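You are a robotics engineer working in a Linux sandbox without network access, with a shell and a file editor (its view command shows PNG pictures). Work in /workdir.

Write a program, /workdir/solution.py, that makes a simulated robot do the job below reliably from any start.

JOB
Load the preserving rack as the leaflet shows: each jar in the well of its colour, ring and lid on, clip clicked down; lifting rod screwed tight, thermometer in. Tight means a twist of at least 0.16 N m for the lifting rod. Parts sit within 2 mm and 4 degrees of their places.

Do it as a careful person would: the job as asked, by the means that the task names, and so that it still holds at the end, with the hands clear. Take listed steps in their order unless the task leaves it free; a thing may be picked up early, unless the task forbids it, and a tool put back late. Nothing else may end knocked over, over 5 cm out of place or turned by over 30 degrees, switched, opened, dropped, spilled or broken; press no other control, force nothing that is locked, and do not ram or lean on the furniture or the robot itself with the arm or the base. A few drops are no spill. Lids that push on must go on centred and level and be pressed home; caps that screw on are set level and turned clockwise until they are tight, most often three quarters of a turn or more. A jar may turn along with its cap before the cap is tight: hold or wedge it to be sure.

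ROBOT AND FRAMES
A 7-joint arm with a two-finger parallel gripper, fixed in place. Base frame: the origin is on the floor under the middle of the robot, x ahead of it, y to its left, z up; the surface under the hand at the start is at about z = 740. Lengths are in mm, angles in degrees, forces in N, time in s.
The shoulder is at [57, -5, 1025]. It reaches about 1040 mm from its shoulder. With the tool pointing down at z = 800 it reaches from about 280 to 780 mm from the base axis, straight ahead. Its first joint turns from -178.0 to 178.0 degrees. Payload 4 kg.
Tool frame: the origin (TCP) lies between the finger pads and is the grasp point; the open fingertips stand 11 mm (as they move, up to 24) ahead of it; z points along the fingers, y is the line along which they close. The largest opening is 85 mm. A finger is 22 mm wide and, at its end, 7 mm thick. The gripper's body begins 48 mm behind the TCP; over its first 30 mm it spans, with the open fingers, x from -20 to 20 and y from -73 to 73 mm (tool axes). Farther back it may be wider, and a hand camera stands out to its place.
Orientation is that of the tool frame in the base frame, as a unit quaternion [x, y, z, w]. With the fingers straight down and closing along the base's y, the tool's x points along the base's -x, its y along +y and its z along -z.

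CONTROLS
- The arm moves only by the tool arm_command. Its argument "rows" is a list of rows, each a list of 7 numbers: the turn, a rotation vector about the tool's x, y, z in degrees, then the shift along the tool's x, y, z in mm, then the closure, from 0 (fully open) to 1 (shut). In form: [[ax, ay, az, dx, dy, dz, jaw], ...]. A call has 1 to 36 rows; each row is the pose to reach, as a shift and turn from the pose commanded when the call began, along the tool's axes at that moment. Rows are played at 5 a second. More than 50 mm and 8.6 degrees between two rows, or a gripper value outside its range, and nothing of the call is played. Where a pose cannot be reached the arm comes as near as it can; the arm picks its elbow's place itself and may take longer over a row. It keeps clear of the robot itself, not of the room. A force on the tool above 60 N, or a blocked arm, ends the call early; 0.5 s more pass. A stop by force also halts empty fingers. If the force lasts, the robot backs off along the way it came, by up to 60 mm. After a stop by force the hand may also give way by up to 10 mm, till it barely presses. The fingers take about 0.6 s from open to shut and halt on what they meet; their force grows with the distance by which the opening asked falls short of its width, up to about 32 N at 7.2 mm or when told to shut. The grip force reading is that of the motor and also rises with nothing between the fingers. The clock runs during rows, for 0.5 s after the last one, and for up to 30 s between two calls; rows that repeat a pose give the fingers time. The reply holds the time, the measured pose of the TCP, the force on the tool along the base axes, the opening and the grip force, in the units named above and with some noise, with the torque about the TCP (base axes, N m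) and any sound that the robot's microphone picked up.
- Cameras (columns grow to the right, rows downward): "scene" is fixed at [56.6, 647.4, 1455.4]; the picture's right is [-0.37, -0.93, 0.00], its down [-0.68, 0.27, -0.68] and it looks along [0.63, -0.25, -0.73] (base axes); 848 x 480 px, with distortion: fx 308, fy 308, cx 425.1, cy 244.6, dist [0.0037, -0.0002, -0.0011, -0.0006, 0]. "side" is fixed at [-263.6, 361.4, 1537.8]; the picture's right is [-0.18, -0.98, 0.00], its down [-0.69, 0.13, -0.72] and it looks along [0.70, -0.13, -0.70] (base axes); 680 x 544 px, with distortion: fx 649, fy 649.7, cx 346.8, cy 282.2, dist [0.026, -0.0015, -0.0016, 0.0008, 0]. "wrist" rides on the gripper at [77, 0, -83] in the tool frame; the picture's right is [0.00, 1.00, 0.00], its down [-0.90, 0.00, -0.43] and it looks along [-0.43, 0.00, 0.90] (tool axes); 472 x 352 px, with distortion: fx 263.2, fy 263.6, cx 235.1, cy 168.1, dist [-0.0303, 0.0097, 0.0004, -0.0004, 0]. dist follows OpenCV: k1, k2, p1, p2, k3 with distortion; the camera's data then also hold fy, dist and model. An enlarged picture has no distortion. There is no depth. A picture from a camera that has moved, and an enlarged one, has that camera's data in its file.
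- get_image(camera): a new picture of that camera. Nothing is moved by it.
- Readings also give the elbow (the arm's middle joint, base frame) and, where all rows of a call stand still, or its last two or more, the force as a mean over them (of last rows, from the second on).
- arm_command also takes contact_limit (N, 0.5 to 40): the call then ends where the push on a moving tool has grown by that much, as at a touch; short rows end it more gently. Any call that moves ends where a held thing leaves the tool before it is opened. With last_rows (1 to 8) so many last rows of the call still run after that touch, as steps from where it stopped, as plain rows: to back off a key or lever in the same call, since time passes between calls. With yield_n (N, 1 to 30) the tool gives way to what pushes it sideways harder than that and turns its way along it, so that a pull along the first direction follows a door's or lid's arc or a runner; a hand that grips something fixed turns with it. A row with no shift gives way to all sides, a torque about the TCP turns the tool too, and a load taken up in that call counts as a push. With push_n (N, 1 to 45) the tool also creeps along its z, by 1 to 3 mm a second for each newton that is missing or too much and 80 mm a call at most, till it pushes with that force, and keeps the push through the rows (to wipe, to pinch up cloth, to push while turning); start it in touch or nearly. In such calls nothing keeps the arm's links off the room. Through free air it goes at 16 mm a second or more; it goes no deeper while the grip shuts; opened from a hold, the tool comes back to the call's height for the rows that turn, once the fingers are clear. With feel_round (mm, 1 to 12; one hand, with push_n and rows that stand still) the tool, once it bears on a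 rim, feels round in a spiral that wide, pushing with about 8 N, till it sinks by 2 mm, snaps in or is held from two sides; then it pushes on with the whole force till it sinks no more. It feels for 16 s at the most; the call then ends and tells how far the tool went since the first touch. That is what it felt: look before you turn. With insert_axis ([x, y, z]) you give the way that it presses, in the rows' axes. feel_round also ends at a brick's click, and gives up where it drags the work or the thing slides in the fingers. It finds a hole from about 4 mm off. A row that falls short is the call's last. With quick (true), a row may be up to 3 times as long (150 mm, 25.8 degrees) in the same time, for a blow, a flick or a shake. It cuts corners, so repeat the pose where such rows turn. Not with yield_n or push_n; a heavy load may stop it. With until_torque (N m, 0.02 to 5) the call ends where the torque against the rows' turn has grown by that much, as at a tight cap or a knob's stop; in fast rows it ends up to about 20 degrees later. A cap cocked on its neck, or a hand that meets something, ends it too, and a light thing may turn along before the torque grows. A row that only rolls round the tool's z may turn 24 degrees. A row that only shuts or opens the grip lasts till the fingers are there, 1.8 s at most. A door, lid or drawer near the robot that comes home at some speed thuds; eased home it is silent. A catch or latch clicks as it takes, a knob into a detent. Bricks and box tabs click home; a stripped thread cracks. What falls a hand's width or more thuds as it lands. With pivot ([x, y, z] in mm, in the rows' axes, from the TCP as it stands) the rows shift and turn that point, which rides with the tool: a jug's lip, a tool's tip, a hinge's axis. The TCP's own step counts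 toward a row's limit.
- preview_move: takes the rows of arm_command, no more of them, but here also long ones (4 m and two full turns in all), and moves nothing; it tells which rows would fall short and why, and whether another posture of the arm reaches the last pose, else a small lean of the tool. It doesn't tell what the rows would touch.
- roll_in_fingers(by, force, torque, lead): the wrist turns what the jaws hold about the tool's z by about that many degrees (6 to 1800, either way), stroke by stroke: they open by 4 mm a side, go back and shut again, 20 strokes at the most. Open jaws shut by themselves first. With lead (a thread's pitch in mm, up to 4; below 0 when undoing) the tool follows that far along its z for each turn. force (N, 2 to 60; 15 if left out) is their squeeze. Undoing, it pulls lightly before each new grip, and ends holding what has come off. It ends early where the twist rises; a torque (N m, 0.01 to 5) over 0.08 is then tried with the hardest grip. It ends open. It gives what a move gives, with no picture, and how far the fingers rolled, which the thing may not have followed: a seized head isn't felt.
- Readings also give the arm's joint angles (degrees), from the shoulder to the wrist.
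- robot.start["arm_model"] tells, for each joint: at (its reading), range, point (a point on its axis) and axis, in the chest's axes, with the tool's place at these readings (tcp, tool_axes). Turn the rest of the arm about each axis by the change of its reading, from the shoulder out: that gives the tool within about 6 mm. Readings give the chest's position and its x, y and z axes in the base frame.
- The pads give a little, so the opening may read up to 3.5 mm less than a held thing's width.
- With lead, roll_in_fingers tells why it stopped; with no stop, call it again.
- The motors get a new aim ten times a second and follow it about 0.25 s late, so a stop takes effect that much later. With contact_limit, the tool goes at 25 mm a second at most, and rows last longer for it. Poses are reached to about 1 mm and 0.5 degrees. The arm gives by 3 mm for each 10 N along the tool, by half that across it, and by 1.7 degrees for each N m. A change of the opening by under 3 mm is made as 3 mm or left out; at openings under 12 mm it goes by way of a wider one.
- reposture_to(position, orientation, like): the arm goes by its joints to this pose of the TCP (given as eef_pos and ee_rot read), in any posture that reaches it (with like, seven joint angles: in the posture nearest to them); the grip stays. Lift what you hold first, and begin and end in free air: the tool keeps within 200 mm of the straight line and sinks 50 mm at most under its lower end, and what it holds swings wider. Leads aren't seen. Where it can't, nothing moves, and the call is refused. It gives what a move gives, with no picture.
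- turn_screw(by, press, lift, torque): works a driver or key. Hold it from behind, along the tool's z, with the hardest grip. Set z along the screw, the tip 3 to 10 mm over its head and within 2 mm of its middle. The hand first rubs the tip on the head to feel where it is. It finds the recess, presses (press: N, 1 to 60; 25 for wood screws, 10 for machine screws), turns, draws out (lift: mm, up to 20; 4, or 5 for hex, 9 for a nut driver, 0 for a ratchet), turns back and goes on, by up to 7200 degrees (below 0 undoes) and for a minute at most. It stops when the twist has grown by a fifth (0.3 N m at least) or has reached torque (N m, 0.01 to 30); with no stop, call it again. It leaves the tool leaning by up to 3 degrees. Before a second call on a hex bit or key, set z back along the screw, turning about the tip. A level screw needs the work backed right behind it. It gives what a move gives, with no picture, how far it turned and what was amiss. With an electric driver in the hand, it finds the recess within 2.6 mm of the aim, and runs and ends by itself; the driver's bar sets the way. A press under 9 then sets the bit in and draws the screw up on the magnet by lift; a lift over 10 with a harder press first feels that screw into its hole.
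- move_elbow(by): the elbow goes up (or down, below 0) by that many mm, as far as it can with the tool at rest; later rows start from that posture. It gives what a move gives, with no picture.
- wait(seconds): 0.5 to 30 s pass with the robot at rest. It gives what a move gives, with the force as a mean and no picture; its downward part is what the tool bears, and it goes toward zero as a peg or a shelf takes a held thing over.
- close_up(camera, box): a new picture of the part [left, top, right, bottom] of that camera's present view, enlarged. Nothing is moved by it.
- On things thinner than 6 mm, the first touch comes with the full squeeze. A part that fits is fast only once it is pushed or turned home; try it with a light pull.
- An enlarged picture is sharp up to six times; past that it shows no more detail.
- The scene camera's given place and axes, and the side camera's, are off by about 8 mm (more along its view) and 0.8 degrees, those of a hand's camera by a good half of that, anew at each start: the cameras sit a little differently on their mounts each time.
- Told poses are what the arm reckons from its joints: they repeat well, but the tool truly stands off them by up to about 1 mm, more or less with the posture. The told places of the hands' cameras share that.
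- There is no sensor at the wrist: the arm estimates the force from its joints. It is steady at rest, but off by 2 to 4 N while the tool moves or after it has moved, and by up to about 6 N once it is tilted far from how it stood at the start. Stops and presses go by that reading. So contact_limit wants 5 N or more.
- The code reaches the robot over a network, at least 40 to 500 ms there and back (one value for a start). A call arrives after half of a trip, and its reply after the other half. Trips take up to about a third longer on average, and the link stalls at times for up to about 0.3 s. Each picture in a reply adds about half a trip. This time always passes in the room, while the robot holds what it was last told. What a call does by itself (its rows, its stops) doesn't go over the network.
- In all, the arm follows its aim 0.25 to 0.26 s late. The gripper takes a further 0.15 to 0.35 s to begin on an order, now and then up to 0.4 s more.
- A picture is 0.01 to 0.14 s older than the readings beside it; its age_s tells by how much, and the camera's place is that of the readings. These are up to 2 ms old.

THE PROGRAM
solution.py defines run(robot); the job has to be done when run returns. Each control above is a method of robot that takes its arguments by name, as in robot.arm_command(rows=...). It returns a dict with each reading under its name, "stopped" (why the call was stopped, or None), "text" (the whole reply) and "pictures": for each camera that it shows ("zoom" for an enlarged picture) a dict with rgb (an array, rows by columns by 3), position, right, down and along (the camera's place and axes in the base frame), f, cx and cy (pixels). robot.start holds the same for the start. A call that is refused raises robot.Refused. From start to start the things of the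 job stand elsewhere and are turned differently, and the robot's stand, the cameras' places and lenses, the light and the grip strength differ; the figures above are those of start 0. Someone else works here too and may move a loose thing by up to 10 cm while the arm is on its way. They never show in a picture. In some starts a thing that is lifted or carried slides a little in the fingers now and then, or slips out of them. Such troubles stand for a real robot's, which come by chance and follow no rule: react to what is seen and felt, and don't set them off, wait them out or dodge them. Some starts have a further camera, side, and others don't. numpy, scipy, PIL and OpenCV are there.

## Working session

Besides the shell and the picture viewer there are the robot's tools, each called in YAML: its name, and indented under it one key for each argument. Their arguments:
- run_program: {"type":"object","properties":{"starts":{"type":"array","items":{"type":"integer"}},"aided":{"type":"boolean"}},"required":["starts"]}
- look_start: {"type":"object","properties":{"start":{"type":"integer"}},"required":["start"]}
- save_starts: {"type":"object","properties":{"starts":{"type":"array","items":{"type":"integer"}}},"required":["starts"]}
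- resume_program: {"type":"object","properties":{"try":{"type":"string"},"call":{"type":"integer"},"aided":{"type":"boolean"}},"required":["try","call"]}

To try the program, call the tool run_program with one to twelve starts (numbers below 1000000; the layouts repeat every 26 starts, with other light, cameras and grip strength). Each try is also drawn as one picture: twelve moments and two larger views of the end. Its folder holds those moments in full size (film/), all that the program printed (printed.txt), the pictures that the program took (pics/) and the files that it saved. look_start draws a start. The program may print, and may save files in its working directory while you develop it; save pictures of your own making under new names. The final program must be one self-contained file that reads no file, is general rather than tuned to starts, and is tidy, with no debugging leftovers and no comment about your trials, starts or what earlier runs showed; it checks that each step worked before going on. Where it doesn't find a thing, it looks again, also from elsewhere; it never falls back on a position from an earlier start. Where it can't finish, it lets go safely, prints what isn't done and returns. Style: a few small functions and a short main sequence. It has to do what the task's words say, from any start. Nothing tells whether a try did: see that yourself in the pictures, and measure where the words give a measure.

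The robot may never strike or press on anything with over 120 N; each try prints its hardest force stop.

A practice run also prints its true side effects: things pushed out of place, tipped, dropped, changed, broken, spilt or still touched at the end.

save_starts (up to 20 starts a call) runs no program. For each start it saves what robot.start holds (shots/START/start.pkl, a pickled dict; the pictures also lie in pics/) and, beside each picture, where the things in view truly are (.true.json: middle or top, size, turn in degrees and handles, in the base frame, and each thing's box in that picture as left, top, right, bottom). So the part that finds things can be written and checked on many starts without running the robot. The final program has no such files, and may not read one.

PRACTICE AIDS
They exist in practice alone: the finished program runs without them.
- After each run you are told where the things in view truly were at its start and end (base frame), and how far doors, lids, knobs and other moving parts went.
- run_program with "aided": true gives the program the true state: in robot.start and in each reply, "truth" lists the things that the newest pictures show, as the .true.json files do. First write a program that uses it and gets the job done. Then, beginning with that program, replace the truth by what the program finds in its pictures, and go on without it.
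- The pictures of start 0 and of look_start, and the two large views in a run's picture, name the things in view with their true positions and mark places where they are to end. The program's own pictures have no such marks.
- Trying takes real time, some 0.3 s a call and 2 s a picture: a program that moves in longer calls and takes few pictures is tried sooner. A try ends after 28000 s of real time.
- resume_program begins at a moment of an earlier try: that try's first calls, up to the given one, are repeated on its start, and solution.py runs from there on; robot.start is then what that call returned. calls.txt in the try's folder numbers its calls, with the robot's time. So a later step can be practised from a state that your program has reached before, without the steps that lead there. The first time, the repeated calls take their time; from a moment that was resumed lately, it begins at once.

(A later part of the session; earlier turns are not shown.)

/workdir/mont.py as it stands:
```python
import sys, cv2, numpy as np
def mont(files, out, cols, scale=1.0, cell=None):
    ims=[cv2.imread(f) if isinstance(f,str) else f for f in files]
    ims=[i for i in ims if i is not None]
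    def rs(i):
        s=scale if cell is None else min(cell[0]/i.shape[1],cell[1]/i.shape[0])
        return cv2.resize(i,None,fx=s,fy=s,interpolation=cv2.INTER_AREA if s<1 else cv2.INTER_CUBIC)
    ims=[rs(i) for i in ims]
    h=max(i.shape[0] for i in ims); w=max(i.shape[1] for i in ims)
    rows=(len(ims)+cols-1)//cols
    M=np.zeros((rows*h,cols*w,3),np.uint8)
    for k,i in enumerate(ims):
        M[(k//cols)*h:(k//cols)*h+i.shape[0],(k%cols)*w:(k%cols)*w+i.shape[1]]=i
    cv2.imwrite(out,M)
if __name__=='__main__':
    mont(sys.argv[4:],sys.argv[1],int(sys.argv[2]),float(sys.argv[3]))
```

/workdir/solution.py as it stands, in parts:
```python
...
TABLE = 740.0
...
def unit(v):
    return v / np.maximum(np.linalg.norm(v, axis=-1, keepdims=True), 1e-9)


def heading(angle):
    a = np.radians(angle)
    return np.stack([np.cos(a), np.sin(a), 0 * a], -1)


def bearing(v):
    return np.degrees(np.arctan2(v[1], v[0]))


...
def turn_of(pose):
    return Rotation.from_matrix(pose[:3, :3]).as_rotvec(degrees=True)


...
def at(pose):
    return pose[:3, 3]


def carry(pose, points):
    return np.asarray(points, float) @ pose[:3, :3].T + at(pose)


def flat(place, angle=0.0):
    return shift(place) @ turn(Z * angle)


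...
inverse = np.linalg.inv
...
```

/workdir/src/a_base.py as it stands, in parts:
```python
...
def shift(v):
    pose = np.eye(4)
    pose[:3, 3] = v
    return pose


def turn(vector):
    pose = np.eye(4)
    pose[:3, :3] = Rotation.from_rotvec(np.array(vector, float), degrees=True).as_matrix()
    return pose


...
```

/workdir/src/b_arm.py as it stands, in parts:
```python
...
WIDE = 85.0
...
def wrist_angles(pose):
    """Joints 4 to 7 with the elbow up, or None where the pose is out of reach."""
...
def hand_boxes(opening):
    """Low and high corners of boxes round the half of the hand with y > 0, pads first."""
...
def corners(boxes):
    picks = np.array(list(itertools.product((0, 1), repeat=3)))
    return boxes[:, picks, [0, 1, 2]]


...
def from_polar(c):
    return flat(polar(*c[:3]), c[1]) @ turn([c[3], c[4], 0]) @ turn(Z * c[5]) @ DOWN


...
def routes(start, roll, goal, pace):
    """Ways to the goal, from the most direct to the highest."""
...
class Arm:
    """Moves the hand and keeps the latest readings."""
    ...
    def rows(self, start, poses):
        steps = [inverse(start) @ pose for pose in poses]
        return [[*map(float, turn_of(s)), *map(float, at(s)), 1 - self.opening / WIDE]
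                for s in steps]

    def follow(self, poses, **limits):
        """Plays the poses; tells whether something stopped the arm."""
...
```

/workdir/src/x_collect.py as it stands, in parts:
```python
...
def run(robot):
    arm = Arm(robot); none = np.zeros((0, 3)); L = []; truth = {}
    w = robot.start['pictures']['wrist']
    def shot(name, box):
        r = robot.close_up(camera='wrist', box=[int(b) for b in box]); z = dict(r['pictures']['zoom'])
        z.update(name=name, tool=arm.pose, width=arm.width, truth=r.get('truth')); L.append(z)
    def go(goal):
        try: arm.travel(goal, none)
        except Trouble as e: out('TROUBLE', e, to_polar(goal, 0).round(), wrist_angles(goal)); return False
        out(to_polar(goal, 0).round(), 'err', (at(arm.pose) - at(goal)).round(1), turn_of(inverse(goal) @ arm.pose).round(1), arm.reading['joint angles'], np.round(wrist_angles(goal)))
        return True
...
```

run_program:
  starts: [12]
  aided: true

```text
start 12: the program crashed; ended at 8 s after 1 calls; force stops 0; side effects: none; picture: runs/016_start12/film.png
truly, at the start (base frame, mm): preserving rack middle [436.0, 192.0, 766.0], turned 46.0 degrees; green baby food jar middle [233.0, 345.0, 772.0], turned -55.0 degrees; rubber sealing ring middle [335.0, 482.0, 756.0], turned 44.0 degrees; glass jar lid middle [557.0, -21.0, 746.0], turned -18.0 degrees; orange baby food jar middle [511.0, 360.0, 772.0], turned 97.0 degrees; rubber sealing ring middle [401.0, 414.0, 756.0], turned 44.0 degrees; glass jar lid middle [625.0, -80.0, 746.0], turned -125.0 degrees; yellow baby food jar middle [190.0, 493.0, 772.0], turned -152.0 degrees; rubber sealing ring middle [396.0, 542.0, 756.0], turned 44.0 degrees; glass jar lid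 middle [632.0, 224.0, 746.0], turned 147.0 degrees; purple baby food jar middle [598.0, 317.0, 772.0], turned 40.0 degrees; rubber sealing ring middle [463.0, 474.0, 756.0], turned 44.0 degrees; glass jar lid middle [738.0, 27.0, 746.0], turned 137.0 degrees; preserving thermometer middle [907.0, 186.0, 752.0], turned 54.0 degrees; spring clip middle [603.0, 36.0, 748.0], turned -63.0 degrees; spring clip middle [530.0, 73.0, 748.0], turned 24.0 degrees
truly, at the end (base frame, mm): preserving rack middle [436.0, 192.0, 766.0], turned 46.0 degrees; green baby food jar middle [233.0, 345.0, 772.0], turned -55.0 degrees; rubber sealing ring middle [335.0, 482.0, 756.0], turned 44.0 degrees; glass jar lid middle [557.0, -21.0, 746.0], turned -18.0 degrees; orange baby food jar middle [511.0, 360.0, 772.0], turned 97.0 degrees; rubber sealing ring middle [401.0, 414.0, 756.0], turned 44.0 degrees; glass jar lid middle [625.0, -80.0, 746.0], turned -125.0 degrees; yellow baby food jar middle [190.0, 493.0, 772.0], turned -152.0 degrees; rubber sealing ring middle [396.0, 542.0, 756.0], turned 44.0 degrees; glass jar lid middle [632.0, 224.0, 746.0], turned 147.0 degrees; purple baby food jar middle [598.0, 317.0, 772.0], turned 40.0 degrees; rubber sealing ring middle [463.0, 474.0, 756.0], turned 44.0 degrees; glass jar lid middle [738.0, 27.0, 746.0], turned 137.0 degrees; preserving thermometer middle [907.0, 186.0, 752.0], turned 54.0 degrees; spring clip middle [603.0, 36.0, 748.0], turned -63.0 degrees; spring clip middle [530.0, 73.0, 748.0], turned 24.0 degrees
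Traceback (most recent call last):
  File "solution.py", line 348, in run
    if go(viewing(polar(660, a, TABLE), 455, a, 20)): shot('wide', [0, 0, 472, 352])
       ~~^^^^^^^^^^^^^^^^^^^^^^^^^^^^^^^^^^^^^^^^^^^
  File "solution.py", line 333, in go
    try: arm.travel(goal, none)
         ~~~~~~~~~~^^^^^^^^^^^^
  File "solution.py", line 312, in travel
    path = self.plan(goal, obstacles, then)
  File "solution.py", line 293, in plan
    for path in routes(self.pose, self.reading["joint angles"][6], goal, 0.7 if self.load else 1):
                ~~~~~~^^^^^^^^^^^^^^^^^^^^^^^^^^^^^^^^^^^^^^^^^^^^^^^^^^^^^^^^^^^^^^^^^^^^^^^^^^^
  File "solution.py", line 209, in routes
    rolls = [goal_roll] + [goal_roll - np.sign(goal_roll) * 360] * (abs(goal_roll) > 160)
                          ~~~~~~~~~~~~~~~~~~~~~~~~~~~~~~~~~~~~~~~^~~~~~~~~~~~~~~~~~~~~~~~
TypeError: can't multiply sequence by non-int of type 'numpy.bool'
```

```bash
cd /workdir; cat runs/016_start12/log.txt
```

```text
[-6.4, 20.4, 1.2, 84.2, -0.4, 75.5, 0.3]
```

```bash
cd /workdir; python - <<'E'
import re
s=open('src/b_arm.py').read()
s=s.replace("""    rolls = [goal_roll] + [goal_roll - np.sign(goal_roll) * 360] * (abs(goal_roll) > 160)
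""","""    rolls = [r for r in (goal_roll - 360, goal_roll, goal_roll + 360) if abs(r) < 200]
""")
open('src/b_arm.py','w').write(s)
E
cat src/a_base.py src/b_arm.py src/x_collect.py > solution.py
cat > mock.py <<'E'
import pickle,numpy as np,json,cv2
from scipy.spatial.transform import Rotation as Rot
class Mock:
    class Refused(Exception): pass
    def __init__(s,n,S):
        s.S=S; s.start=pickle.load(open(f'/workdir/shots/{n}/start.pkl','rb')); s.start['truth']=json.load(open(f'/workdir/shots/{n}/pics/000_side.true.json'))['things']
        s.T=S.shift(s.start['eef_pos'])@S.turn(Rot.from_quat(s.start['ee_rot']).as_rotvec(degrees=True)); s.w=85; s.n=0
    def rd(s):
        s.n+=1; q=s.S.wrist_angles(s.T) or (0,0,0,0)
        return {'eef_pos':list(s.T[:3,3]),'ee_rot':list(Rot.from_matrix(s.T[:3,:3]).as_quat()),'width':s.w,'stopped':None,'text':'','joint angles':[0,0,0,*np.round(q)],'force':[0,0,0]}
    def arm_command(s,rows,**k):
        assert 1<=len(rows)<=36; p=np.zeros(6)
        for r in rows:
            assert np.linalg.norm(r[3:6]-p[3:])<=50 and np.degrees((Rot.from_rotvec(p[:3],degrees=True).inv()*Rot.from_rotvec(r[:3],degrees=True)).magnitude())<=8.6,(r,p); p=np.array(r[:6])
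        s.T=s.T@s.S.shift(p[3:])@s.S.turn(p[:3]); s.w=85*(1-rows[-1][6]); return s.rd()
    def preview_move(s,rows): return {'text':''}
    def reposture_to(s,position,orientation,like): s.T=s.S.shift(position)@s.S.turn(Rot.from_quat(orientation).as_rotvec(degrees=True)); return s.rd()
    def close_up(s,camera,box):
        assert 0<=box[0]<box[2]<=472 and 0<=box[1]<box[3]<=352,box
        return {'pictures':{'zoom':{'rgb':np.zeros((351,472,3),np.uint8)}}}
E
cd tmp; rm -f log.txt; python -c "
import sys; sys.path.insert(0,'..')
import solution as S, mock
for n in (12,0): S.run(mock.Mock(n,S))"; grep -c . log.txt; grep TROUBLE log.txt
```

```text
63
```

run_program:
  starts: [12]
  aided: true

```text
start 12: the program ran to its end; ended at 101 s after 99 calls; force stops 0; side effects: none; picture: runs/017_start12/film.png
truly, at the start (base frame, mm): preserving rack middle [436.0, 192.0, 766.0], turned 46.0 degrees; green baby food jar middle [233.0, 345.0, 772.0], turned -55.0 degrees; rubber sealing ring middle [335.0, 482.0, 756.0], turned 44.0 degrees; glass jar lid middle [557.0, -21.0, 746.0], turned -18.0 degrees; orange baby food jar middle [511.0, 360.0, 772.0], turned 97.0 degrees; rubber sealing ring middle [401.0, 414.0, 756.0], turned 44.0 degrees; glass jar lid middle [625.0, -80.0, 746.0], turned -125.0 degrees; yellow baby food jar middle [190.0, 493.0, 772.0], turned -152.0 degrees; rubber sealing ring middle [396.0, 542.0, 756.0], turned 44.0 degrees; glass jar lid middle [632.0, 224.0, 746.0], turned 147.0 degrees; purple baby food jar middle [598.0, 317.0, 772.0], turned 40.0 degrees; rubber sealing ring middle [463.0, 474.0, 756.0], turned 44.0 degrees; glass jar lid middle [738.0, 27.0, 746.0], turned 137.0 degrees; preserving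 thermometer middle [907.0, 186.0, 752.0], turned 54.0 degrees; spring clip middle [603.0, 36.0, 748.0], turned -63.0 degrees; spring clip middle [530.0, 73.0, 748.0], turned 24.0 degrees
truly, at the end (base frame, mm): preserving rack middle [436.0, 192.0, 766.0], turned 46.0 degrees; green baby food jar middle [233.0, 345.0, 772.0], turned -55.0 degrees; rubber sealing ring middle [335.0, 482.0, 756.0], turned 44.0 degrees; glass jar lid middle [557.0, -21.0, 746.0], turned -18.0 degrees; orange baby food jar middle [511.0, 360.0, 772.0], turned 97.0 degrees; rubber sealing ring middle [401.0, 414.0, 756.0], turned 44.0 degrees; glass jar lid middle [625.0, -80.0, 746.0], turned -125.0 degrees; yellow baby food jar middle [190.0, 493.0, 772.0], turned -152.0 degrees; rubber sealing ring middle [396.0, 542.0, 756.0], turned 44.0 degrees; glass jar lid middle [632.0, 224.0, 746.0], turned 147.0 degrees; purple baby food jar middle [598.0, 317.0, 772.0], turned 40.0 degrees; rubber sealing ring middle [463.0, 474.0, 756.0], turned 44.0 degrees; glass jar lid middle [738.0, 27.0, 746.0], turned 137.0 degrees; preserving thermometer middle [907.0, 186.0, 752.0], turned 54.0 degrees; spring clip middle [603.0, 36.0, 748.0], turned -63.0 degrees; spring clip middle [530.0, 73.0, 748.0], turned 24.0 degrees
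```

```bash
cd /workdir; cat runs/017_start12/log.txt | tr -s ' '; cat > dl.py <<'E'
import pickle,cv2,glob,numpy as np
def load(run):
    L=pickle.load(open(glob.glob(f'/workdir/runs/{run}*/log.pkl')[0],'rb'))
    for z in L: z['rgb']=cv2.imdecode(z['rgb'],1)
    return L
E
python -c "
from dl import *; from mont import mont
L=load('017'); mont([z['rgb'][:,:,::-1] for z in L],'tmp/m.png',6,.53)"
```

```text
[-6.4, 20.4, 1.2, 84.2, -0.4, 75.5, 0.3]
[ 488. -60. 1056. -0. -34. 0.] err [ 2. -0.3 -1.9] [ 0.2 0.1 -0.3] [-37.7, 3.7, 24.0, 112.2, -4.9, 29.8, 5.1] [111. 0. 30. -0.]
[ 488. -20. 1056. -0. -34. 0.] err [-1.3 -1.1 1.7] [ 0.1 -0. 0.3] [-15.7, 3.5, 5.2, 111.4, -1.7, 30.6, 1.7] [111. 0. 30. -0.]
[ 488. 20. 1056. -0. -34. 0.] err [-0.4 -0.2 0.1] [-0. -0.2 -0. ] [6.9, 4.3, -13.8, 110.9, 2.6, 30.6, -2.1] [111. 0. 30. -0.]
[ 488. 60. 1056. -0. -34. 0.] err [ 0.5 -0.4 0.8] [ 0. 0.2 -0.1] [29.7, 5.4, -32.3, 110.6, 6.8, 30.3, -5.7] [111. 0. 30. -0.]
[ 488. 100. 1056. -0. -34. 0.] err [-0.1 0.7 -1.5] [-0.1 0.1 0. ] [56.0, 7.6, -48.6, 110.3, 14.6, 30.7, -13.0] [111. 0. 30. -0.]
[368. 27. 980. -0. -14. 0.] err [-0. 0.8 0.7] [-0.2 -0.1 -0.3] [12.2, 3.8, -15.9, 117.8, 2.2, 44.1, -2.0] [118. 0. 44. -0.]
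[398. 49. 980. -5. -13. -22.] err [ 0.9 -1.2 0.5] [0.2 0.1 0. ] [32.3, 9.0, -24.4, 112.5, 14.5, 47.1, -37.8] [113. 9. 46. -33.]
[398. 5. 980. 5. -13. 22.] err [-1.2 0. 0.4] [0. 0. 0.2] [-9.2, 8.0, -9.9, 113.0, -7.1, 46.2, 30.7] [113. -9. 46. 33.]
[431. 15. 938. 24. 5. 102.] err [-0.4 1. -0.3] [-0. -0.1 -0.2] [-22.2, 34.7, -35.2, 92.1, -4.3, 66.3, 110.0] [ 93. -23. 71. 127.]
[435. 25. 890. 0. 0. 132.] err [-0.2 -0.1 0.1] [0.1 0.3 0.2] [1.3, 32.1, -34.7, 101.2, 21.8, 53.9, 111.8] [102. -0. 50. 132.]
TROUBLE no free way for the arm [ 431. 39. 938. -24. 5. -102.] (np.float64(92.83986647691003), np.float64(23.051548819470586), np.float64(70.52140621079849), np.float64(-127.43314334023717))
TROUBLE no free way for the arm [ 435. 29. 890. 0. 0. -132.] (np.float64(102.3139081967199), np.float64(-6.08170651280432e-15), np.float64(50.4794287025348), np.float64(-131.95946846393377))
[403. 27. 890. -0. -0. 0.] err [-0.5 -0.3 -0.3] [-0.3 0.2 -0. ] [25.6, 23.7, -2.0, 108.6, 1.6, 47.6, -1.5] [108. 0. 48. -0.]
[ 313. 80. 1054. -0. -9. 0.] err [ 1.6 -1.3 -0.2] [ 0. -0.1 -0.1] [50.6, -5.5, -25.5, 110.5, -3.4, 65.1, 5.0] [111. 0. 65. -0.]
[ 313. 48. 1054. -0. -9. 0.] err [-1.7 0.9 0. ] [ 0.1 -0.2 -0.3] [35.8, -5.2, -10.9, 110.7, -1.4, 65.1, 2.1] [111. 0. 65. -0.]
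[ 313. 16. 1054. -0. -9. 0.] err [-0.4 -1.3 0.6] [0.1 0.3 0.2] [20.3, -6.0, 4.5, 111.5, 0.3, 64.7, 0.0] [111. 0. 65. -0.]
[ 313. -16. 1054. -0. -9. 0.] err [-0.4 0.5 -0.1] [0.2 0.1 0. ] [10.4, -6.9, 23.7, 111.9, 3.4, 64.9, -3.8] [111. 0. 65. -0.]
[ 516. -20. 1050. -0. -14. 0.] err [ 0.5 -0.8 -1. ] [-0.2 -0.2 0.1] [-0.2, 19.6, 28.3, 85.5, -11.6, 63.2, 9.9] [85. 0. 62. -0.]
[ 516. -0. 1050. -0. -15. 0.] err [-0.2 -0.3 0.2] [-0. 0.2 0.1] [13.8, 18.5, 19.5, 86.0, -8.0, 62.0, 6.8] [85. 0. 62. -0.]
[ 516. 20. 1050. -0. -14. 0.] err [-0.5 0.7 -0.5] [-0.4 -0.2 -0.2] [27.9, 18.5, 10.7, 85.4, -3.8, 62.2, 3.4] [85. 0. 62. -0.]
[ 516. 40. 1050. -0. -15. 0.] err [ 1.3 -0.4 1. ] [ 0.2 -0.1 0.3] [42.6, 18.5, 4.3, 84.8, -2.2, 62.3, 1.9] [85. 0. 62. -0.]
[ 516. 60. 1050. -0. -15. 0.] err [-1.6 -0.3 -1. ] [-0.2 -0.1 -0.3] [56.9, 18.5, -4.5, 85.4, 2.1, 61.6, -1.5] [85. 0. 62. -0.]
[ 516. 80. 1050. -0. -14. 0.] err [-0.4 0.2 0.3] [-0.1 0.1 0. ] [72.3, 18.9, -10.8, 84.9, 4.7, 61.9, -3.9] [85. 0. 62. -0.]
[ 516. 100. 1050. -0. -15. 0.] err [ 0.3 -1.7 0.2] [-0.2 -0.1 -0.1] [86.1, 19.6, -19.5, 84.9, 8.5, 62.3, -6.7] [85. 0. 62. -0.]
[ 683. 70. 1032. -0. -26. 0.] err [ 0. 2.1 -0.9] [ 0.7 0. -0.2] [65.3, 35.0, -8.0, 66.8, 5.4, 52.1, -2.8] [67. 0. 52. -0.]
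[ 683. 55. 1032. -0. -26. 0.] err [-0.6 -1.6 0.3] [ 0.1 -0.1 0.2] [52.4, 34.3, -4.4, 67.4, 3.3, 52.1, -2.0] [67. 0. 52. 0.]
[ 683. 40. 1032. -0. -26. 0.] err [-0.7 -0.7 0.3] [0.1 0.3 0.1] [39.2, 34.0, -1.1, 67.9, 0.7, 51.4, -0.3] [67. 0. 52. -0.]
[ 683. 25. 1032. -0. -26. 0.] err [ 0.4 -1.5 2.1] [-0.4 0.2 0.5] [26.2, 34.0, 2.6, 67.4, -1.7, 52.0, 0.8] [67. 0. 52. -0.]
[ 683. 10. 1032. -0. -26. 0.] err [0.7 1.5 0.5] [-0.2 -0.2 -0.4] [13.8, 34.4, 7.0, 66.9, -5.3, 52.6, 3.7] [67. 0. 52. -0.]
[ 683. -5. 1032. -0. -26. 0.] err [-0.4 1. -0.7] [ 0. 0.2 -0.2] [0.4, 34.1, 10.1, 68.1, -8.1, 51.7, 5.4] [67. 0. 52. -0.]
[ 683. -20. 1032. -0. -26. 0.] err [ 0.1 -0. -0.3] [ 0.1 -0.2 0.4] [-13.1, 34.5, 13.3, 67.4, -10.9, 52.8, 6.7] [67. 0. 52. -0.]
[ 683. -35. 1032. -0. -26. 0.] err [ 0.5 -0.1 0.2] [ 0.3 -0. -0.4] [-26.6, 34.5, 16.3, 67.7, -13.5, 52.7, 9.1] [67. 0. 52. 0.]
```

View /workdir/tmp/m.png

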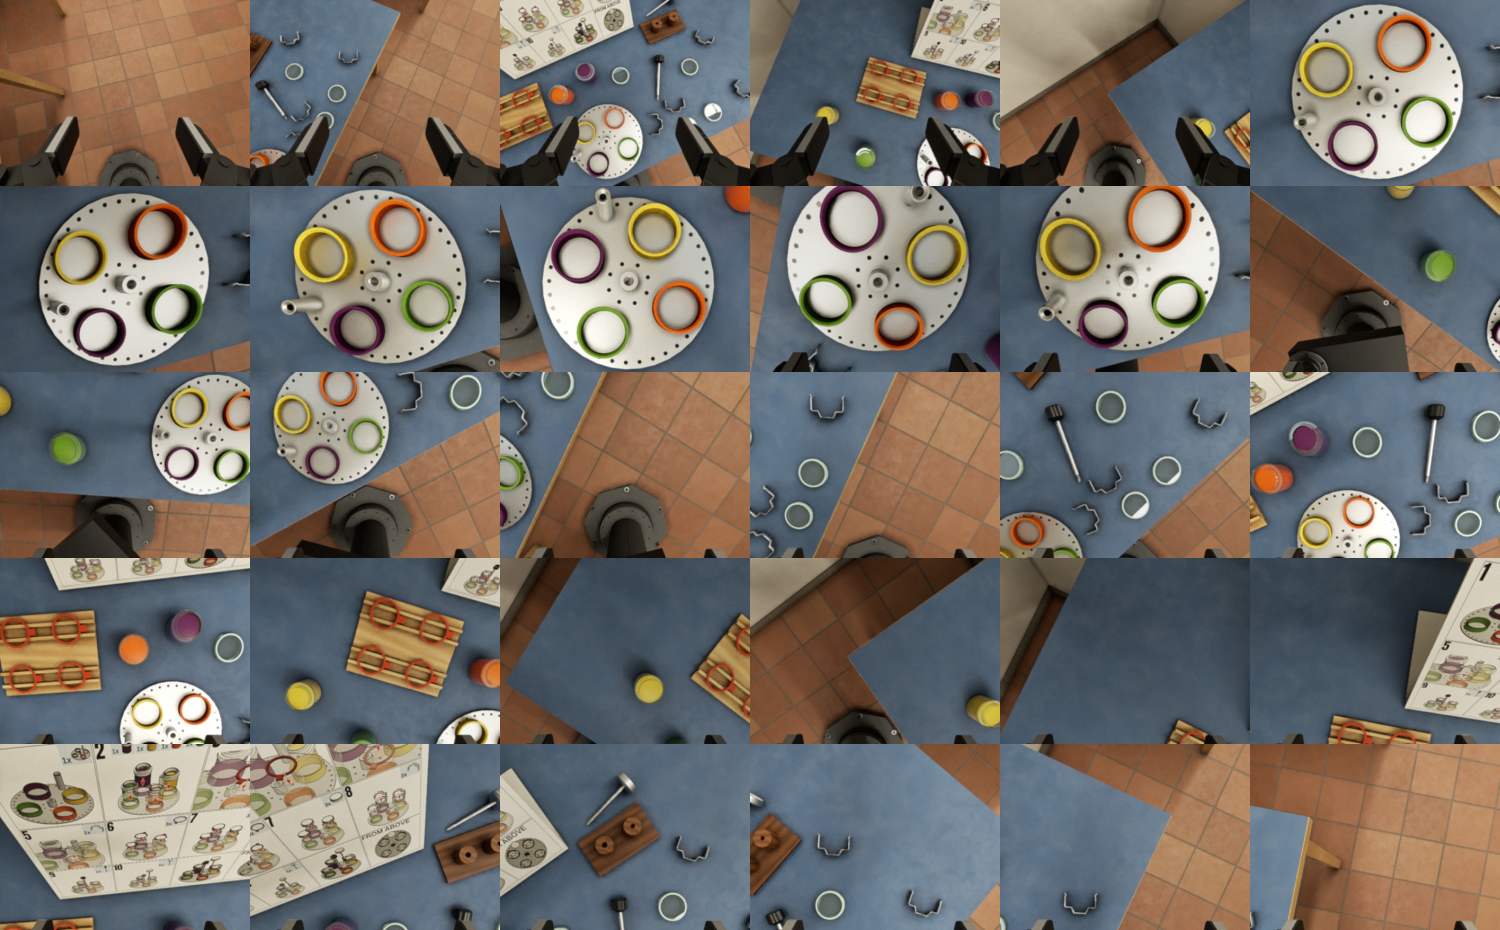

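```bash
cd /workdir; sed -n 28,38p runs/017_start12/calls.txt; cat > src/x_t.py <<'E'

def run(robot):
    arm = Arm(robot); none = np.zeros((0, 3))
    goal = from_polar(np.array([431,39,938,-24,5,-102.]))
    print(arm.reading['joint angles'])
    for k, path in enumerate(routes(arm.pose, arm.reading["joint angles"][6], goal, 1)):
        picks = np.unique(np.linspace(0, len(path) - 1, 36).round().astype(int))
        try: print(len(path), robot.preview_move(rows=arm.rows(arm.pose, [path[i] for i in picks]))['text'][:700])
        except robot.Refused as e: print('refused', e)
        break
    print(arm.follow(path), arm.reading['text'])
E
cat src/a_base.py src/b_arm.py src/x_t.py > solution.py
```

```text
28 41.6 s close_up
29 41.9 s preview_move
30 44.0 s arm_command
31 44.3 s close_up
32 44.6 s preview_move
33 44.8 s preview_move
34 45.0 s preview_move
35 45.2 s preview_move
36 45.5 s preview_move
37 45.7 s preview_move
38 46.2 s preview_move
```

resume_program:
  try: "017_start12"
  call: 31

```text
start 12: the program ran to its end; ended at 52 s after 2 calls; force stops 0; side effects: none; picture: runs/018_start12/film.png
truly, at the start (base frame, mm): preserving rack middle [436.0, 192.0, 766.0], turned 46.0 degrees; green baby food jar middle [233.0, 345.0, 772.0], turned -55.0 degrees; rubber sealing ring middle [335.0, 482.0, 756.0], turned 44.0 degrees; glass jar lid middle [557.0, -21.0, 746.0], turned -18.0 degrees; orange baby food jar middle [511.0, 360.0, 772.0], turned 97.0 degrees; rubber sealing ring middle [401.0, 414.0, 756.0], turned 44.0 degrees; glass jar lid middle [625.0, -80.0, 746.0], turned -125.0 degrees; yellow baby food jar middle [190.0, 493.0, 772.0], turned -152.0 degrees; rubber sealing ring middle [396.0, 542.0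, 756.0], turned 44.0 degrees; glass jar lid middle [632.0, 224.0, 746.0], turned 147.0 degrees; purple baby food jar middle [598.0, 317.0, 772.0], turned 40.0 degrees; rubber sealing ring middle [463.0, 474.0, 756.0], turned 44.0 degrees; glass jar lid middle [738.0, 27.0, 746.0], turned 137.0 degrees; preserving thermometer middle [907.0, 186.0, 752.0], turned 54.0 degrees; spring clip middle [603.0, 36.0, 748.0], turned -63.0 degrees; spring clip middle [530.0, 73.0, 748.0], turned 24.0 degrees
truly, at the end (base frame, mm): preserving rack middle [436.0, 192.0, 766.0], turned 46.0 degrees; green baby food jar middle [233.0, 345.0, 772.0], turned -55.0 degrees; rubber sealing ring middle [335.0, 482.0, 756.0], turned 44.0 degrees; glass jar lid middle [557.0, -21.0, 746.0], turned -18.0 degrees; orange baby food jar middle [511.0, 360.0, 772.0], turned 97.0 degrees; rubber sealing ring middle [401.0, 414.0, 756.0], turned 44.0 degrees; glass jar lid middle [625.0, -80.0, 746.0], turned -125.0 degrees; yellow baby food jar middle [190.0, 493.0, 772.0], turned -152.0 degrees; rubber sealing ring middle [396.0, 542.0, 756.0], turned 44.0 degrees; glass jar lid middle [632.0, 224.0, 746.0], turned 147.0 degrees; purple baby food jar middle [598.0, 317.0, 772.0], turned 40.0 degrees; rubber sealing ring middle [463.0, 474.0, 756.0], turned 44.0 degrees; glass jar lid middle [738.0, 27.0, 746.0], turned 137.0 degrees; preserving thermometer middle [907.0, 186.0, 752.0], turned 54.0 degrees; spring clip middle [603.0, 36.0, 748.0], turned -63.0 degrees; spring clip middle [530.0, 73.0, 748.0], turned 24.0 degrees
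[1.3, 32.0, -34.8, 101.2, 21.8, 53.9, 111.7]
31 would fall short: row 26, 27, 28, 29, 30, 31 (row 26: joint 6, 7 at its end (1 is at the shoulder); short by 1.0 mm and 57.0 degrees; another posture of the arm reaches the last pose)
False time_s: 51.5
eef_pos: [394.1, 270.4, 937.8]
ee_rot: [0.833, -0.509, 0.186, 0.11]
force: [1.4, -0.2, 0.4]
moment: [0.07, 0.26, -0.05]
width: 85.1
gripper_force: 0.1
joint angles: [72.9, 31.3, 28.1, 94.0, 10.1, 66.7, -115.0]
elbow: [131.0, 210.0, 1383.1]
joints allow a turn about the tool's z of: [130.0, -340.0]
chest position: [0.2, 0.1, 1024.7]
chest axes: [[1.0, 0.0, 0.0], [0.0, 1.0, 0.0], [0.0, 0.0, 1.0]]
```

```bash
cd /workdir; python - <<'E'
s=open('src/b_arm.py').read()
s=s.replace("""        steps = [inverse(start) @ pose for pose in poses]
        return [[*map(float, turn_of(s)), *map(float, at(s)), 1 - self.opening / WIDE]
                for s in steps]
""","""        rows, last = [], np.zeros(3)
        for step in (inverse(start) @ pose for pose in poses):
            short = turn_of(step)
            last = min(short, short - 360 * unit(short), key=lambda v: np.linalg.norm(v - last))
            rows.append([*last.tolist(), *at(step).tolist(), 1 - self.opening / WIDE])
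        return rows
""")
open('src/b_arm.py','w').write(s)
E
cat > src/c_parts.py <<'E'


# ---------------------------------------------------------------- shapes of the things
# An edge is a row of 12 numbers: point, tangent, a direction to the outside, and the tint
# (weights of log red, green and blue) in which the inside stands out from the outside.

LIGHT = np.array([0.5, 0.4, 0.1])
WARM = np.array([0.7, 0.0, -0.7])
PALE = np.array([0.9, 0.2, -0.5])
RED = np.array([0.7, -0.7, 0.0])
COLOURS = {"purple": unit(np.array([0.45, -0.8, 0.35])), "green": unit(np.array([0.15, 0.62, -0.77])),
           "orange": unit(np.array([0.72, -0.03, -0.69])), "yellow": unit(np.array([0.48, 0.33, -0.81]))}
WELLS = {"purple": 45, "green": 135, "orange": 225, "yellow": 315}
WELL_CIRCLE, TUBE = 66.5, np.array([88.0, 0.0, 52.0])
CLIP_HALF = [(11, 19), (16, 9), (27, 9), (28.7, 6.5), (28.7, -10.5), (27.3, -14.2), (30.7, -18.8)]
CLIP_LINE = np.array([(-x, 0, z) for x, z in CLIP_HALF[::-1]] + [(x, 0, z) for x, z in CLIP_HALF])


def edges(points, tangents, outward, tint):
    return np.hstack(np.broadcast_arrays(points, tangents, outward, tint)).astype(float)


def circle(centre, radius, tint, count=32, side=1):
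    out = heading(np.arange(count) * 360 / count)
    return edges(centre + radius * out, np.cross(Z, out), side * out, tint)


def band(centre, inner, outer, tint, count=32):
    return np.vstack([circle(centre, outer, tint, count), circle(centre, inner, tint, count, -1)])


def segment(a, b, outward, tint, count):
    a, b = np.array(a, float), np.array(b, float)
    return edges(a + np.outer((np.arange(count) + 0.5) / count, b - a), unit(b - a), outward, tint)


def rectangle(length, width, z, tint, count=10):
    ends = [np.array([x * length / 2, y * width / 2, z]) for x, y in ((1, 1), (-1, 1), (-1, -1), (1, -1))]
    return np.vstack([segment(a, b, unit(np.cross(b - a, Z)), tint, count)
                      for a, b in zip(ends, ends[1:] + ends[:1])])


def flanks(eye, radius, low, high, tint, count):
    """The two sides of a cylinder round z as seen from the eye."""
    spread = np.degrees(np.arccos(min(1.0, radius / np.hypot(*eye[:2]))))
    sides = heading(bearing(eye) + np.array([spread, -spread]))
    return np.vstack([segment(radius * s + Z * low, radius * s + Z * high, s, tint, count) for s in sides])


def rim(eye, radius, z, facing, tint, count=32):
    """The part of a cylinder's end that lies on its outline; `facing` is 1 at the top, else -1."""
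    e = circle(Z * z, radius, tint, count)
    sight = eye - e[:, :3]
    keep = ((sight * e[:, 6:9]).sum(1) > 0) != (sight[:, 2] * facing > 0)
    e[:, 6:9] += facing * Z
    return e[keep]


def jar_outline(eye, tint):
    parts = [rim(eye, 23.5, 45, 1, tint), rim(eye, 23.5, 3, -1, tint)]
    if np.hypot(*eye[:2]) > 0.15 * abs(eye[2]) + 24:
        parts.append(flanks(eye, 23.5, 3, 45, tint, 5))
    return np.vstack(parts)


def ring_outline(eye):
    ring = band(Z, 22.5, 26.6, RED)
    tab = [segment((28, y, 1), (36, y, 1), Y * y, RED, 4) for y in (-6, 6)]
    return np.vstack([ring[ring[:, 0] < 25.8], *tab, segment((36.5, -6, 1), (36.5, 6, 1), X, RED, 4)])


def lid_outline(eye):
    return band(Z * 12, 23.4, 26.6, LIGHT)


def clip_outline(eye):
    """From its side a clip shows its bright cut edge, from above the outline of its strip."""
    parts = []
    for a, b in zip(CLIP_LINE, CLIP_LINE[1:]):
        normal, count = unit(np.cross(b - a, Y)), int(np.linalg.norm(b - a) / 5) + 1
        for s in (1, -1):
            if abs(eye[1]) > abs(eye[2]):
                offset = Y * 8 * np.sign(eye[1]) + 0.6 * s * normal
                parts.append(segment(a + offset, b + offset, s * normal, LIGHT, count))
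            elif normal @ unit(eye - a) > 0.3 and min(a[2], b[2]) > -11:
                parts.append(segment(a + Y * 8 * s, b + Y * 8 * s, Y * s, PALE, 2 * count))
    return np.vstack(parts)


def rod_outline(eye):
    return np.vstack([flanks(eye, 3.7, -122, -16, PALE, 20), flanks(eye, 15.3, -7, 9, -LIGHT, 4),
                      rim(eye, 12.5, 14, 1, -LIGHT), rim(eye, 3, -127, -1, PALE, 6)])


def thermometer_outline(eye):
    return np.vstack([flanks(eye, 2.8, -102, -22, PALE, 18), flanks(eye, 21, -3, 5, PALE, 3),
                      rim(eye, 21, 5.5, 1, PALE), rim(eye, 1, -107.5, -1, PALE, 4)])


def rack_outline(eye):
    wells = [band(WELL_CIRCLE * heading(WELLS[c]) + Z * 23, 26.5, 30.5, COLOURS[c], 12) for c in WELLS]
    return np.vstack([*wells, circle(Z * 7, 105, PALE, 24)])


def rack_marks(eye):
    """The rack's dark holes, which show its place more sharply than its wells do."""
    outer = [97 * heading(a) for a in range(5, 360, 10)]
    inner = [25 * heading(a) for a in range(0, 360, 45)]
    return np.vstack([circle(p + Z * 7, 2.3, -LIGHT, 6) for p in outer + inner])


def leaflet_outline(eye):
    foot, top = Y * 205 + Z * 2, np.array([145, 0, 268])
    return np.vstack([segment(-foot * [1, 1, -1], foot, -X, PALE, 30),
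                      segment(foot, foot + top / 3, Y, PALE, 4),
                      segment(foot - Y * 410, foot - Y * 410 + top / 3, -Y, PALE, 4)])


def grid(corner, *sides, pitch=5.0):
    """Points over the line, face or block that the sides span."""
    spans = [np.outer(np.linspace(0, 1, int(np.linalg.norm(s) / pitch) + 2), s) for s in sides]
    return np.array([corner + sum(p) for p in itertools.product(*spans)])


def drum(centre, radius, low, high):
    """Points over the side and the ends of a cylinder."""
    rings = [(radius, z) for z in np.linspace(low, high, int((high - low) / 6) + 2)]
    rings += [(r, z) for r in np.arange(radius - 8, 0, -8) for z in (low, high)]
    return np.vstack([circle(centre + Z * z, r, Z, int(r * 1.3) + 4)[:, :3] for r, z in rings])


@dataclass
class Kind:
    """What a kind of thing looks like and how it may lie on the table."""
    name: str
    outline: callable
    body: np.ndarray
    rests: list = field(default_factory=lambda: [np.eye(4)])
    turns: tuple = (0,)                 # the headings that a search tries
    pitch: float = 1.0                  # the search's grid
    probe: tuple = (1.5, 2.0)           # how far inside and outside of an edge it compares
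    slack: tuple = (20, 20, 0, 0, 0, 10)  # how freely a fit shifts and turns it


O = np.zeros(3)
CIRCLE = np.arange(0, 360, 4)
JARS = {c: Kind(f"{c} jar", lambda eye, c=c: jar_outline(eye, COLOURS[c]),
                np.vstack([drum(O, 25, 0, 50), drum(O, 27, 50, 56), drum(O, 22.5, 56, 64)]),
                pitch=2.5, probe=(6, 6), slack=(20, 20, 0, 0, 0, 0)) for c in WELLS}
RING = Kind("ring", ring_outline, np.vstack([drum(O, 26.6, 0, 2), grid(X * 27 - Y * 6, X * 10, Y * 12)]),
            [shift(Z * 15), np.eye(4)], CIRCLE[::3], 1.25)
LID = Kind("lid", lid_outline, drum(O, 27, 0, 12), slack=(20, 20, 0, 0, 0, 0))
CLIP = Kind("clip", clip_outline,
            np.vstack([grid(a - Y * 8, b - a, Y * 16, pitch=6) for a, b in zip(CLIP_LINE, CLIP_LINE[1:])]),
            [shift(Z * 8) @ turn(X * 90), shift(Z * 19.3)], CIRCLE, probe=(0.6, 2.2))
ROD = Kind("lifting rod", rod_outline, np.vstack([drum(O, 4, -127, -14), drum(O, 15.5, -14, 14)]),
           [shift(Z * 15.8) @ turn(Y * 84.5)], np.arange(0, 360, 3), 1.5, (3, 3), (20, 20, 3, 0, 3, 10))
THERMOMETER = Kind("thermometer", thermometer_outline,
                   np.vstack([drum(O, 3, -107.5, -6), drum(O, 21, -6, 6)]),
                   [shift(Z * 21) @ turn(Y * 80)], np.arange(0, 360, 3), 1.5, (2.5, 3), (20, 20, 3, 0, 3, 10))
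RACK = Kind("rack", rack_outline,
            np.vstack([drum(O, 105, 6, 7), drum(O, 10.5, 7, 26), drum(TUBE * [1, 1, 0], 7, 7, 52)]
                      + [drum(WELL_CIRCLE * heading(a), 30.5, 22, 23) for a in WELLS.values()]),
            turns=CIRCLE, pitch=2.0, probe=(2, 4))
BOARD = Kind("ring board", lambda eye: rectangle(176, 143, 6, WARM),
             grid(np.array([-90, -72, 15]), X * 180, Y * 144, pitch=8), turns=CIRCLE[:45], pitch=3.0,
             probe=(5, 6))
STAND = Kind("stand", lambda eye: rectangle(140, 80, 6, WARM),
             np.vstack([grid(np.array([-70, -40, 6]), X * 140, Y * 80), drum(X * 30, 16, 6, 40),
                        drum(-X * 30, 16, 6, 40)]), turns=CIRCLE[:45], pitch=3.0, probe=(5, 6))
LEAFLET = Kind("leaflet", leaflet_outline,
               np.vstack([grid(-Y * 207, Y * 414, np.array([146, 0, 272]), pitch=9),
                          grid(-Y * 207 + Z * 3, Y * 414, X * 165, pitch=12)]),
               turns=np.arange(-90, 120, 2), pitch=4.0, probe=(5, 8))


@dataclass(eq=False)
class Thing:
    kind: Kind
    pose: np.ndarray
    match: float = 1.0

    @property
    def place(self):
        return at(self.pose)

    @property
    def points(self):
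        return carry(self.pose, self.kind.body)

    @property
    def bounds(self):
        return np.array([self.kind.body.min(0), self.kind.body.max(0)])
E
cat > src/d_see.py <<'E'


# ---------------------------------------------------------------- seeing

class View:
    """An undistorted picture in log colours, blank where the fingers hide the scene."""

    def __init__(self, picture, hand, opening, correction):
        self.told = shift(picture["position"])
        self.told[:3, :3] = np.transpose([picture[axis] for axis in ("right", "down", "along")])
        self.pose = self.told @ correction
        self.focal, self.middle = picture["f"], np.array([picture["cx"], picture["cy"]])
        self.colours = np.log(cv2.GaussianBlur(np.float32(picture["rgb"]), (0, 0), 0.6) + 12)
        for box in corners(hand_boxes(opening)[:4]):
            for side in (1, -1):
                self.hide(carry(hand, box * [1, side, 1]))

    @property
    def eye(self):
        return at(self.pose)

    def project(self, points):
        local = (points - self.eye) @ self.pose[:3, :3]
        return local[..., :2] / np.maximum(local[..., 2:], 1) * self.focal + self.middle

    def hide(self, points):
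        outline = cv2.convexHull(np.int32(self.project(points).clip(-20000, 20000)))
        cv2.fillConvexPoly(self.colours, outline, [np.nan] * 3)

    def sample(self, points):
        """Colours at a two-dimensional array of points."""
        return cv2.remap(self.colours, np.float32(self.project(points)), None, cv2.INTER_LINEAR,
                         borderValue=[np.nan] * 3)

    def ground(self, pixels, height):
        rays = np.c_[(pixels - self.middle) / self.focal, np.ones(len(pixels))] @ self.pose[:3, :3].T
        return self.eye + rays * (height - self.eye[2]) / np.minimum(rays[:, 2:], -0.3)

    def field(self, height, pitch):
        """A level grid of points that covers the picture."""
        rows, columns = self.colours.shape[:2]
        seen = self.ground(np.array([(0, 0), (columns, 0), (0, rows), (columns, rows)]), height)
        xs, ys = (np.arange(seen[:, i].min(), seen[:, i].max(), pitch) for i in (0, 1))
        return np.stack(np.broadcast_arrays(xs[None], ys[:, None], height), -1)


def placed_edges(outline, pose, eye):
    """Points, outward directions square to the line of sight, and tints of a thing's edges."""
    e = outline(carry(inverse(pose), eye))
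    points, tangents, outward = carry(pose, e[:, :3]), e[:, 3:6] @ pose[:3, :3].T, e[:, 6:9] @ pose[:3, :3].T
    normals = unit(np.cross(tangents, points - eye))
    return points, normals * np.sign((normals * outward).sum(1, keepdims=True)), e[:, 9:]


def edge_offsets(view, outline, pose, reach):
    """For each edge point in view: how far out the picture has that edge, and how plainly."""
    points, normals, tints = placed_edges(outline, pose, view.eye)
    pixel = np.linalg.norm(at(pose) - view.eye) / view.focal
    gap = max(0.9 * pixel, reach / 6, 0.3)
    count = int(np.ceil(3 * max(reach, 2 * pixel) / gap))
    steps = np.arange(-count - 3, count + 4) * gap / 3
    profile = (view.sample(points[:, None] + steps[:, None] * normals[:, None]) * tints[:, None]).sum(2)
    contrast, steps = profile[:, :-6] - profile[:, 6:], steps[3:-3]
    seen = np.isfinite(contrast).all(1)
    contrast = contrast[seen]
    best = (np.tanh(2 * contrast) * (1 - 0.4 * (steps / steps[-1]) ** 2) + 0.5 * contrast).argmax(1)
    peak = np.maximum(contrast - 0.7 * contrast[np.arange(len(best)), best, None], 0)
    peak *= abs(steps - steps[best, None]) < 1.1 * gap
    offsets = ((peak + 1e-9) * steps).sum(1) / (peak + 1e-9).sum(1)
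    plain = np.clip(contrast[np.arange(len(best)), best] / 0.12 - 0.25, 0, 1)
    return points[seen], normals[seen], offsets, plain, np.full(len(best), 0.25 + 0.8 * pixel)


def motion_rows(frame, points, normals):
    """How each edge moves outward with a shift along and a turn about the frame's axes."""
    return np.hstack([normals @ frame[:3, :3], np.radians(np.cross(points - at(frame), normals)) @ frame[:3, :3]])


def robust_step(rows, offsets, weights, slack, scale):
    rows = rows * slack
    step = np.zeros(rows.shape[1])
    for _ in range(6):
        w = weights / (1 + ((rows @ step - offsets) / scale) ** 2) / scale ** 2
        step = np.linalg.solve(rows.T @ (rows * w[:, None]) + 4 * np.eye(len(step)), rows.T @ (w * offsets))
    return step * slack


def small_move(step):
    return shift(step[:3]) @ turn(step[3:6])


def level_frame(pose):
    """Upright axes at a thing, x along its length."""
    along = pose[:3, 0] if abs(pose[2, 0]) < 0.7 else pose[:3, 2]
    return flat(at(pose), bearing(along))


def fit(kind, pose, views, reach=5.0, slack=None, frame=None, outline=None):
    """The thing drawn onto its edges in the views; its match is the share of them that agree."""
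    slack = np.array(kind.slack if slack is None else slack, float)
    for reach in (reach, reach, *np.geomspace(reach, min(reach, 1.5), 4)):
        found = [edge_offsets(v, outline or kind.outline, pose, reach) for v in views]
        points, normals, offsets, plain, tolerance = map(np.concatenate, zip(*found))
        axes = level_frame(pose) if frame is None else frame
        rows = motion_rows(axes, points, normals)
        step = robust_step(rows, offsets, plain, slack, np.maximum(tolerance / 2, reach / 3))
        pose = axes @ small_move(step) @ inverse(axes) @ pose
    agree = plain * (abs(rows @ step - offsets) < tolerance)
    whole = len((outline or kind.outline)(carry(inverse(pose), views[0].eye)))
    return Thing(kind, pose, agree.sum() / max(len(agree), 0.6 * whole))


def guesses(kind, rest, view, count):
    """The likeliest poses of a kind of thing in one view, by trying all places and headings."""
    points, normals, tints = placed_edges(kind.outline, rest, Z * 1e4 + X)
    keep = np.linspace(0, len(points) - 1, min(len(points), 56)).astype(int)
    points, normals, tints = points[keep], normals[keep], tints[keep]
    places = view.field(TABLE + np.median(points[:, 2]), kind.pitch)
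    colours, (height, width) = view.sample(places), places.shape[:2]
    pad = int((np.hypot(*points.T[:2]).max() + 10) / kind.pitch)
    layers = {}
    for tint in set(map(tuple, tints)):
        level = np.pad((colours @ tint - 4 * sum(tint)) * 40 + 128, pad, constant_values=np.nan).clip(1, 254)
        layers[tint] = np.uint8(np.nan_to_num(level, nan=0)), np.uint8(np.nan_to_num(level, nan=255))
    best, angles = np.zeros((height, width), np.uint8), np.zeros((height, width), np.int16)
    cap = 9
    for angle in kind.turns:
        inner, outer = ((carry(turn(Z * angle), points + d * normals)[:, :2] / kind.pitch).round().astype(int)
                        + pad for d in (-kind.probe[0], kind.probe[1]))
        total = np.zeros((height, width), np.uint16)
        for (ax, ay), (bx, by), tint in zip(inner, outer, map(tuple, tints)):
            step = cv2.subtract(layers[tint][0][ay:ay + height, ax:ax + width],
                                layers[tint][1][by:by + height, bx:bx + width])
            total += cv2.threshold(step, cap, cap, cv2.THRESH_TRUNC)[1]
        total = cv2.convertScaleAbs(total, alpha=100 / cap / len(points))
        angles[total > best] = angle
        best = cv2.max(best, total)
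    found = []
    for _ in range(count):
        _, score, _, (x, y) = cv2.minMaxLoc(best)
        if score > 45:
            found.append((score, flat(places[y, x] * [1, 1, 0] + Z * TABLE, angles[y, x]) @ rest))
        cv2.circle(best, (x, y), int(18 / kind.pitch), 0, -1)
    return found
E
cat > mk.sh <<'E'
#!/bin/bash
cd /workdir; cat src/[a-h]_*.py > lib.py; cat lib.py "$@" > solution.py
E
chmod +x mk.sh; ./mk.sh /dev/null; cat > vz.py <<'E'
import cv2,numpy as np
from lib import *
from mont import mont
np.set_printoptions(suppress=True,precision=2,linewidth=200)
def draw(z,v,things,outline=None,S=2):
    im=cv2.resize(np.ascontiguousarray(z['rgb'][:,:,::-1]),None,fx=S,fy=S,interpolation=cv2.INTER_CUBIC)
    for t in things:
        p,n,_=placed_edges(outline or t.kind.outline,t.pose,v.eye)
        for u in (v.project(p)+.5)*S-.5:
            if abs(u).max()<5000: cv2.circle(im,(int(u[0]*8),int(u[1]*8)),10,(255,0,255) if t.match>.6 else (0,255,255),-1,cv2.LINE_AA,3)
    return im
E
cat > t1.py <<'E'
from vz import *; from dl import *; import time
L=load('017'); V=[View(z,z['tool'],z['width'],np.eye(4)) for z in L]
print(np.isnan(V[2].colours).mean())
for k,idx in ((RACK,range(5)),(LEAFLET,range(5))):
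  for i in idx:
    t=time.time(); g=guesses(k,k.rests[0],V[i],2); print(k.name,i,[(s,at(p).round(),round(bearing(p[:3,0]))) for s,p in g],round(time.time()-t,2))
for k in (*JARS.values(),RING,LID,CLIP,ROD,THERMOMETER,BOARD,STAND):
  for i in (17,18,26):
    t=time.time(); g=guesses(k,k.rests[0],V[i],4); print(k.name,i,[(s,*at(p)[:2].astype(int).tolist()) for s,p in g],round(time.time()-t,2))
E
python t1.py
```

```text
0.17705466222415375
rack 0 [] 0.27
rack 1 [] 0.24
rack 2 [(79.0, array([435., 192., 740.]), 136)] 0.23
rack 3 [] 0.26
rack 4 [] 0.21
leaflet 0 [(50.0, array([ 201., -562.,  740.]), -46), (48.0, array([ 469., -426.,  740.]), -46)] 0.07
leaflet 1 [(49.0, array([ 507., -352.,  740.]), -46)] 0.07
leaflet 2 [(89.0, array([671., 375., 740.]), 48), (87.0, array([643., 403., 740.]), 44)] 0.07
leaflet 3 [(68.0, array([646., 389., 740.]), 44), (66.0, array([526., 541., 740.]), -52)] 0.08
leaflet 4 [(88.0, array([-131.,  639.,  740.]), -46), (86.0, array([-119.,  651.,  740.]), -46)] 0.07
purple jar 17 [(99.0, 598, 320), (70.0, 596, 302), (65.0, 521, 337), (55.0, 443, 250)] 0.0
purple jar 18 [(100.0, 602, 312), (55.0, 587, 322)] 0.0
purple jar 26 [] 0.0
green jar 17 [(85.0, 508, 352), (75.0, 503, 370), (71.0, 521, 337), (64.0, 626, 217)] 0.0
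green jar 18 [(100.0, 507, 349), (95.0, 510, 367), (77.0, 492, 452), (70.0, 420, 382)] 0.0
green jar 26 [(66.0, 791, 168), (65.0, 879, 128), (61.0, 816, 191), (60.0, 736, 38)] 0.0
orange jar 17 [(99.0, 596, 320), (84.0, 503, 360), (80.0, 521, 350), (78.0, 626, 217)] 0.0
orange jar 18 [(100.0, 595, 312), (100.0, 507, 349), (100.0, 510, 367), (85.0, 492, 452)] 0.0
orange jar 26 [(73.0, 736, 38), (69.0, 879, 128), (68.0, 791, 168), (65.0, 816, 193)] 0.0
yellow jar 17 [(84.0, 511, 352), (79.0, 626, 217), (75.0, 501, 367), (73.0, 521, 337)] 0.0
yellow jar 18 [(100.0, 507, 349), (99.0, 510, 367), (83.0, 492, 452), (81.0, 597, 312)] 0.0
yellow jar 26 [(74.0, 736, 38), (68.0, 879, 128), (68.0, 791, 168), (64.0, 816, 191)] 0.0
ring 17 [(51.0, 499, 187)] 0.08
ring 18 [(100.0, 459, 476), (97.0, 397, 416), (97.0, 332, 485), (96.0, 394, 545)] 0.09
ring 26 [] 0.07
lid 17 [(100.0, 552, -22), (100.0, 630, 219), (82.0, 732, 23), (73.0, 597, 332)] 0.03
lid 18 [(100.0, 629, 219), (52.0, 510, 355), (51.0, 325, 485), (50.0, 392, 415)] 0.03
lid 26 [(97.0, 735, 26)] 0.02
clip 17 [(99.0, 600, 34), (97.0, 526, 72), (54.0, 548, -14), (54.0, 730, 32)] 0.3
clip 18 [(57.0, 621, 222), (50.0, 512, 198), (50.0, 481, 462), (49.0, 369, 448)] 0.4
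clip 26 [(95.0, 846, 10), (58.0, 729, 31)] 0.29
lifting rod 17 [(100.0, 721, 120), (85.0, 703, 117), (73.0, 558, 75), (73.0, 592, 81)] 0.26
lifting rod 18 [(72.0, 504, 457), (70.0, 484, 483), (68.0, 327, 502), (68.0, 412, 565)] 0.23
lifting rod 26 [(81.0, 937, 167), (75.0, 823, 213), (74.0, 907, 129), (70.0, 826, 234)] 0.19
thermometer 17 [(76.0, 704, 115), (71.0, 605, 89), (68.0, 583, 86), (68.0, 722, 124)] 0.2
thermometer 18 [(78.0, 497, 450), (75.0, 421, 375), (72.0, 340, 456), (71.0, 482, 435)] 0.25
thermometer 26 [(97.0, 952, 154), (72.0, 829, 229), (67.0, 850, 215), (65.0, 868, 209)] 0.23
ring board 17 [] 0.03
ring board 18 [(84.0, 401, 472), (61.0, 425, 466), (60.0, 407, 445), (58.0, 389, 487)] 0.03
ring board 26 [(55.0, 805, 119), (52.0, 877, 179), (50.0, 817, 350), (48.0, 793, 350)] 0.03
stand 17 [(54.0, 447, 221), (52.0, 495, 227), (51.0, 465, 245), (48.0, 474, 224)] 0.03
stand 18 [(87.0, 437, 439), (70.0, 443, 481), (68.0, 386, 490), (66.0, 392, 430)] 0.03
stand 26 [(100.0, 841, 146), (58.0, 862, 170), (55.0, 892, 146), (53.0, 826, 317)] 0.03
```

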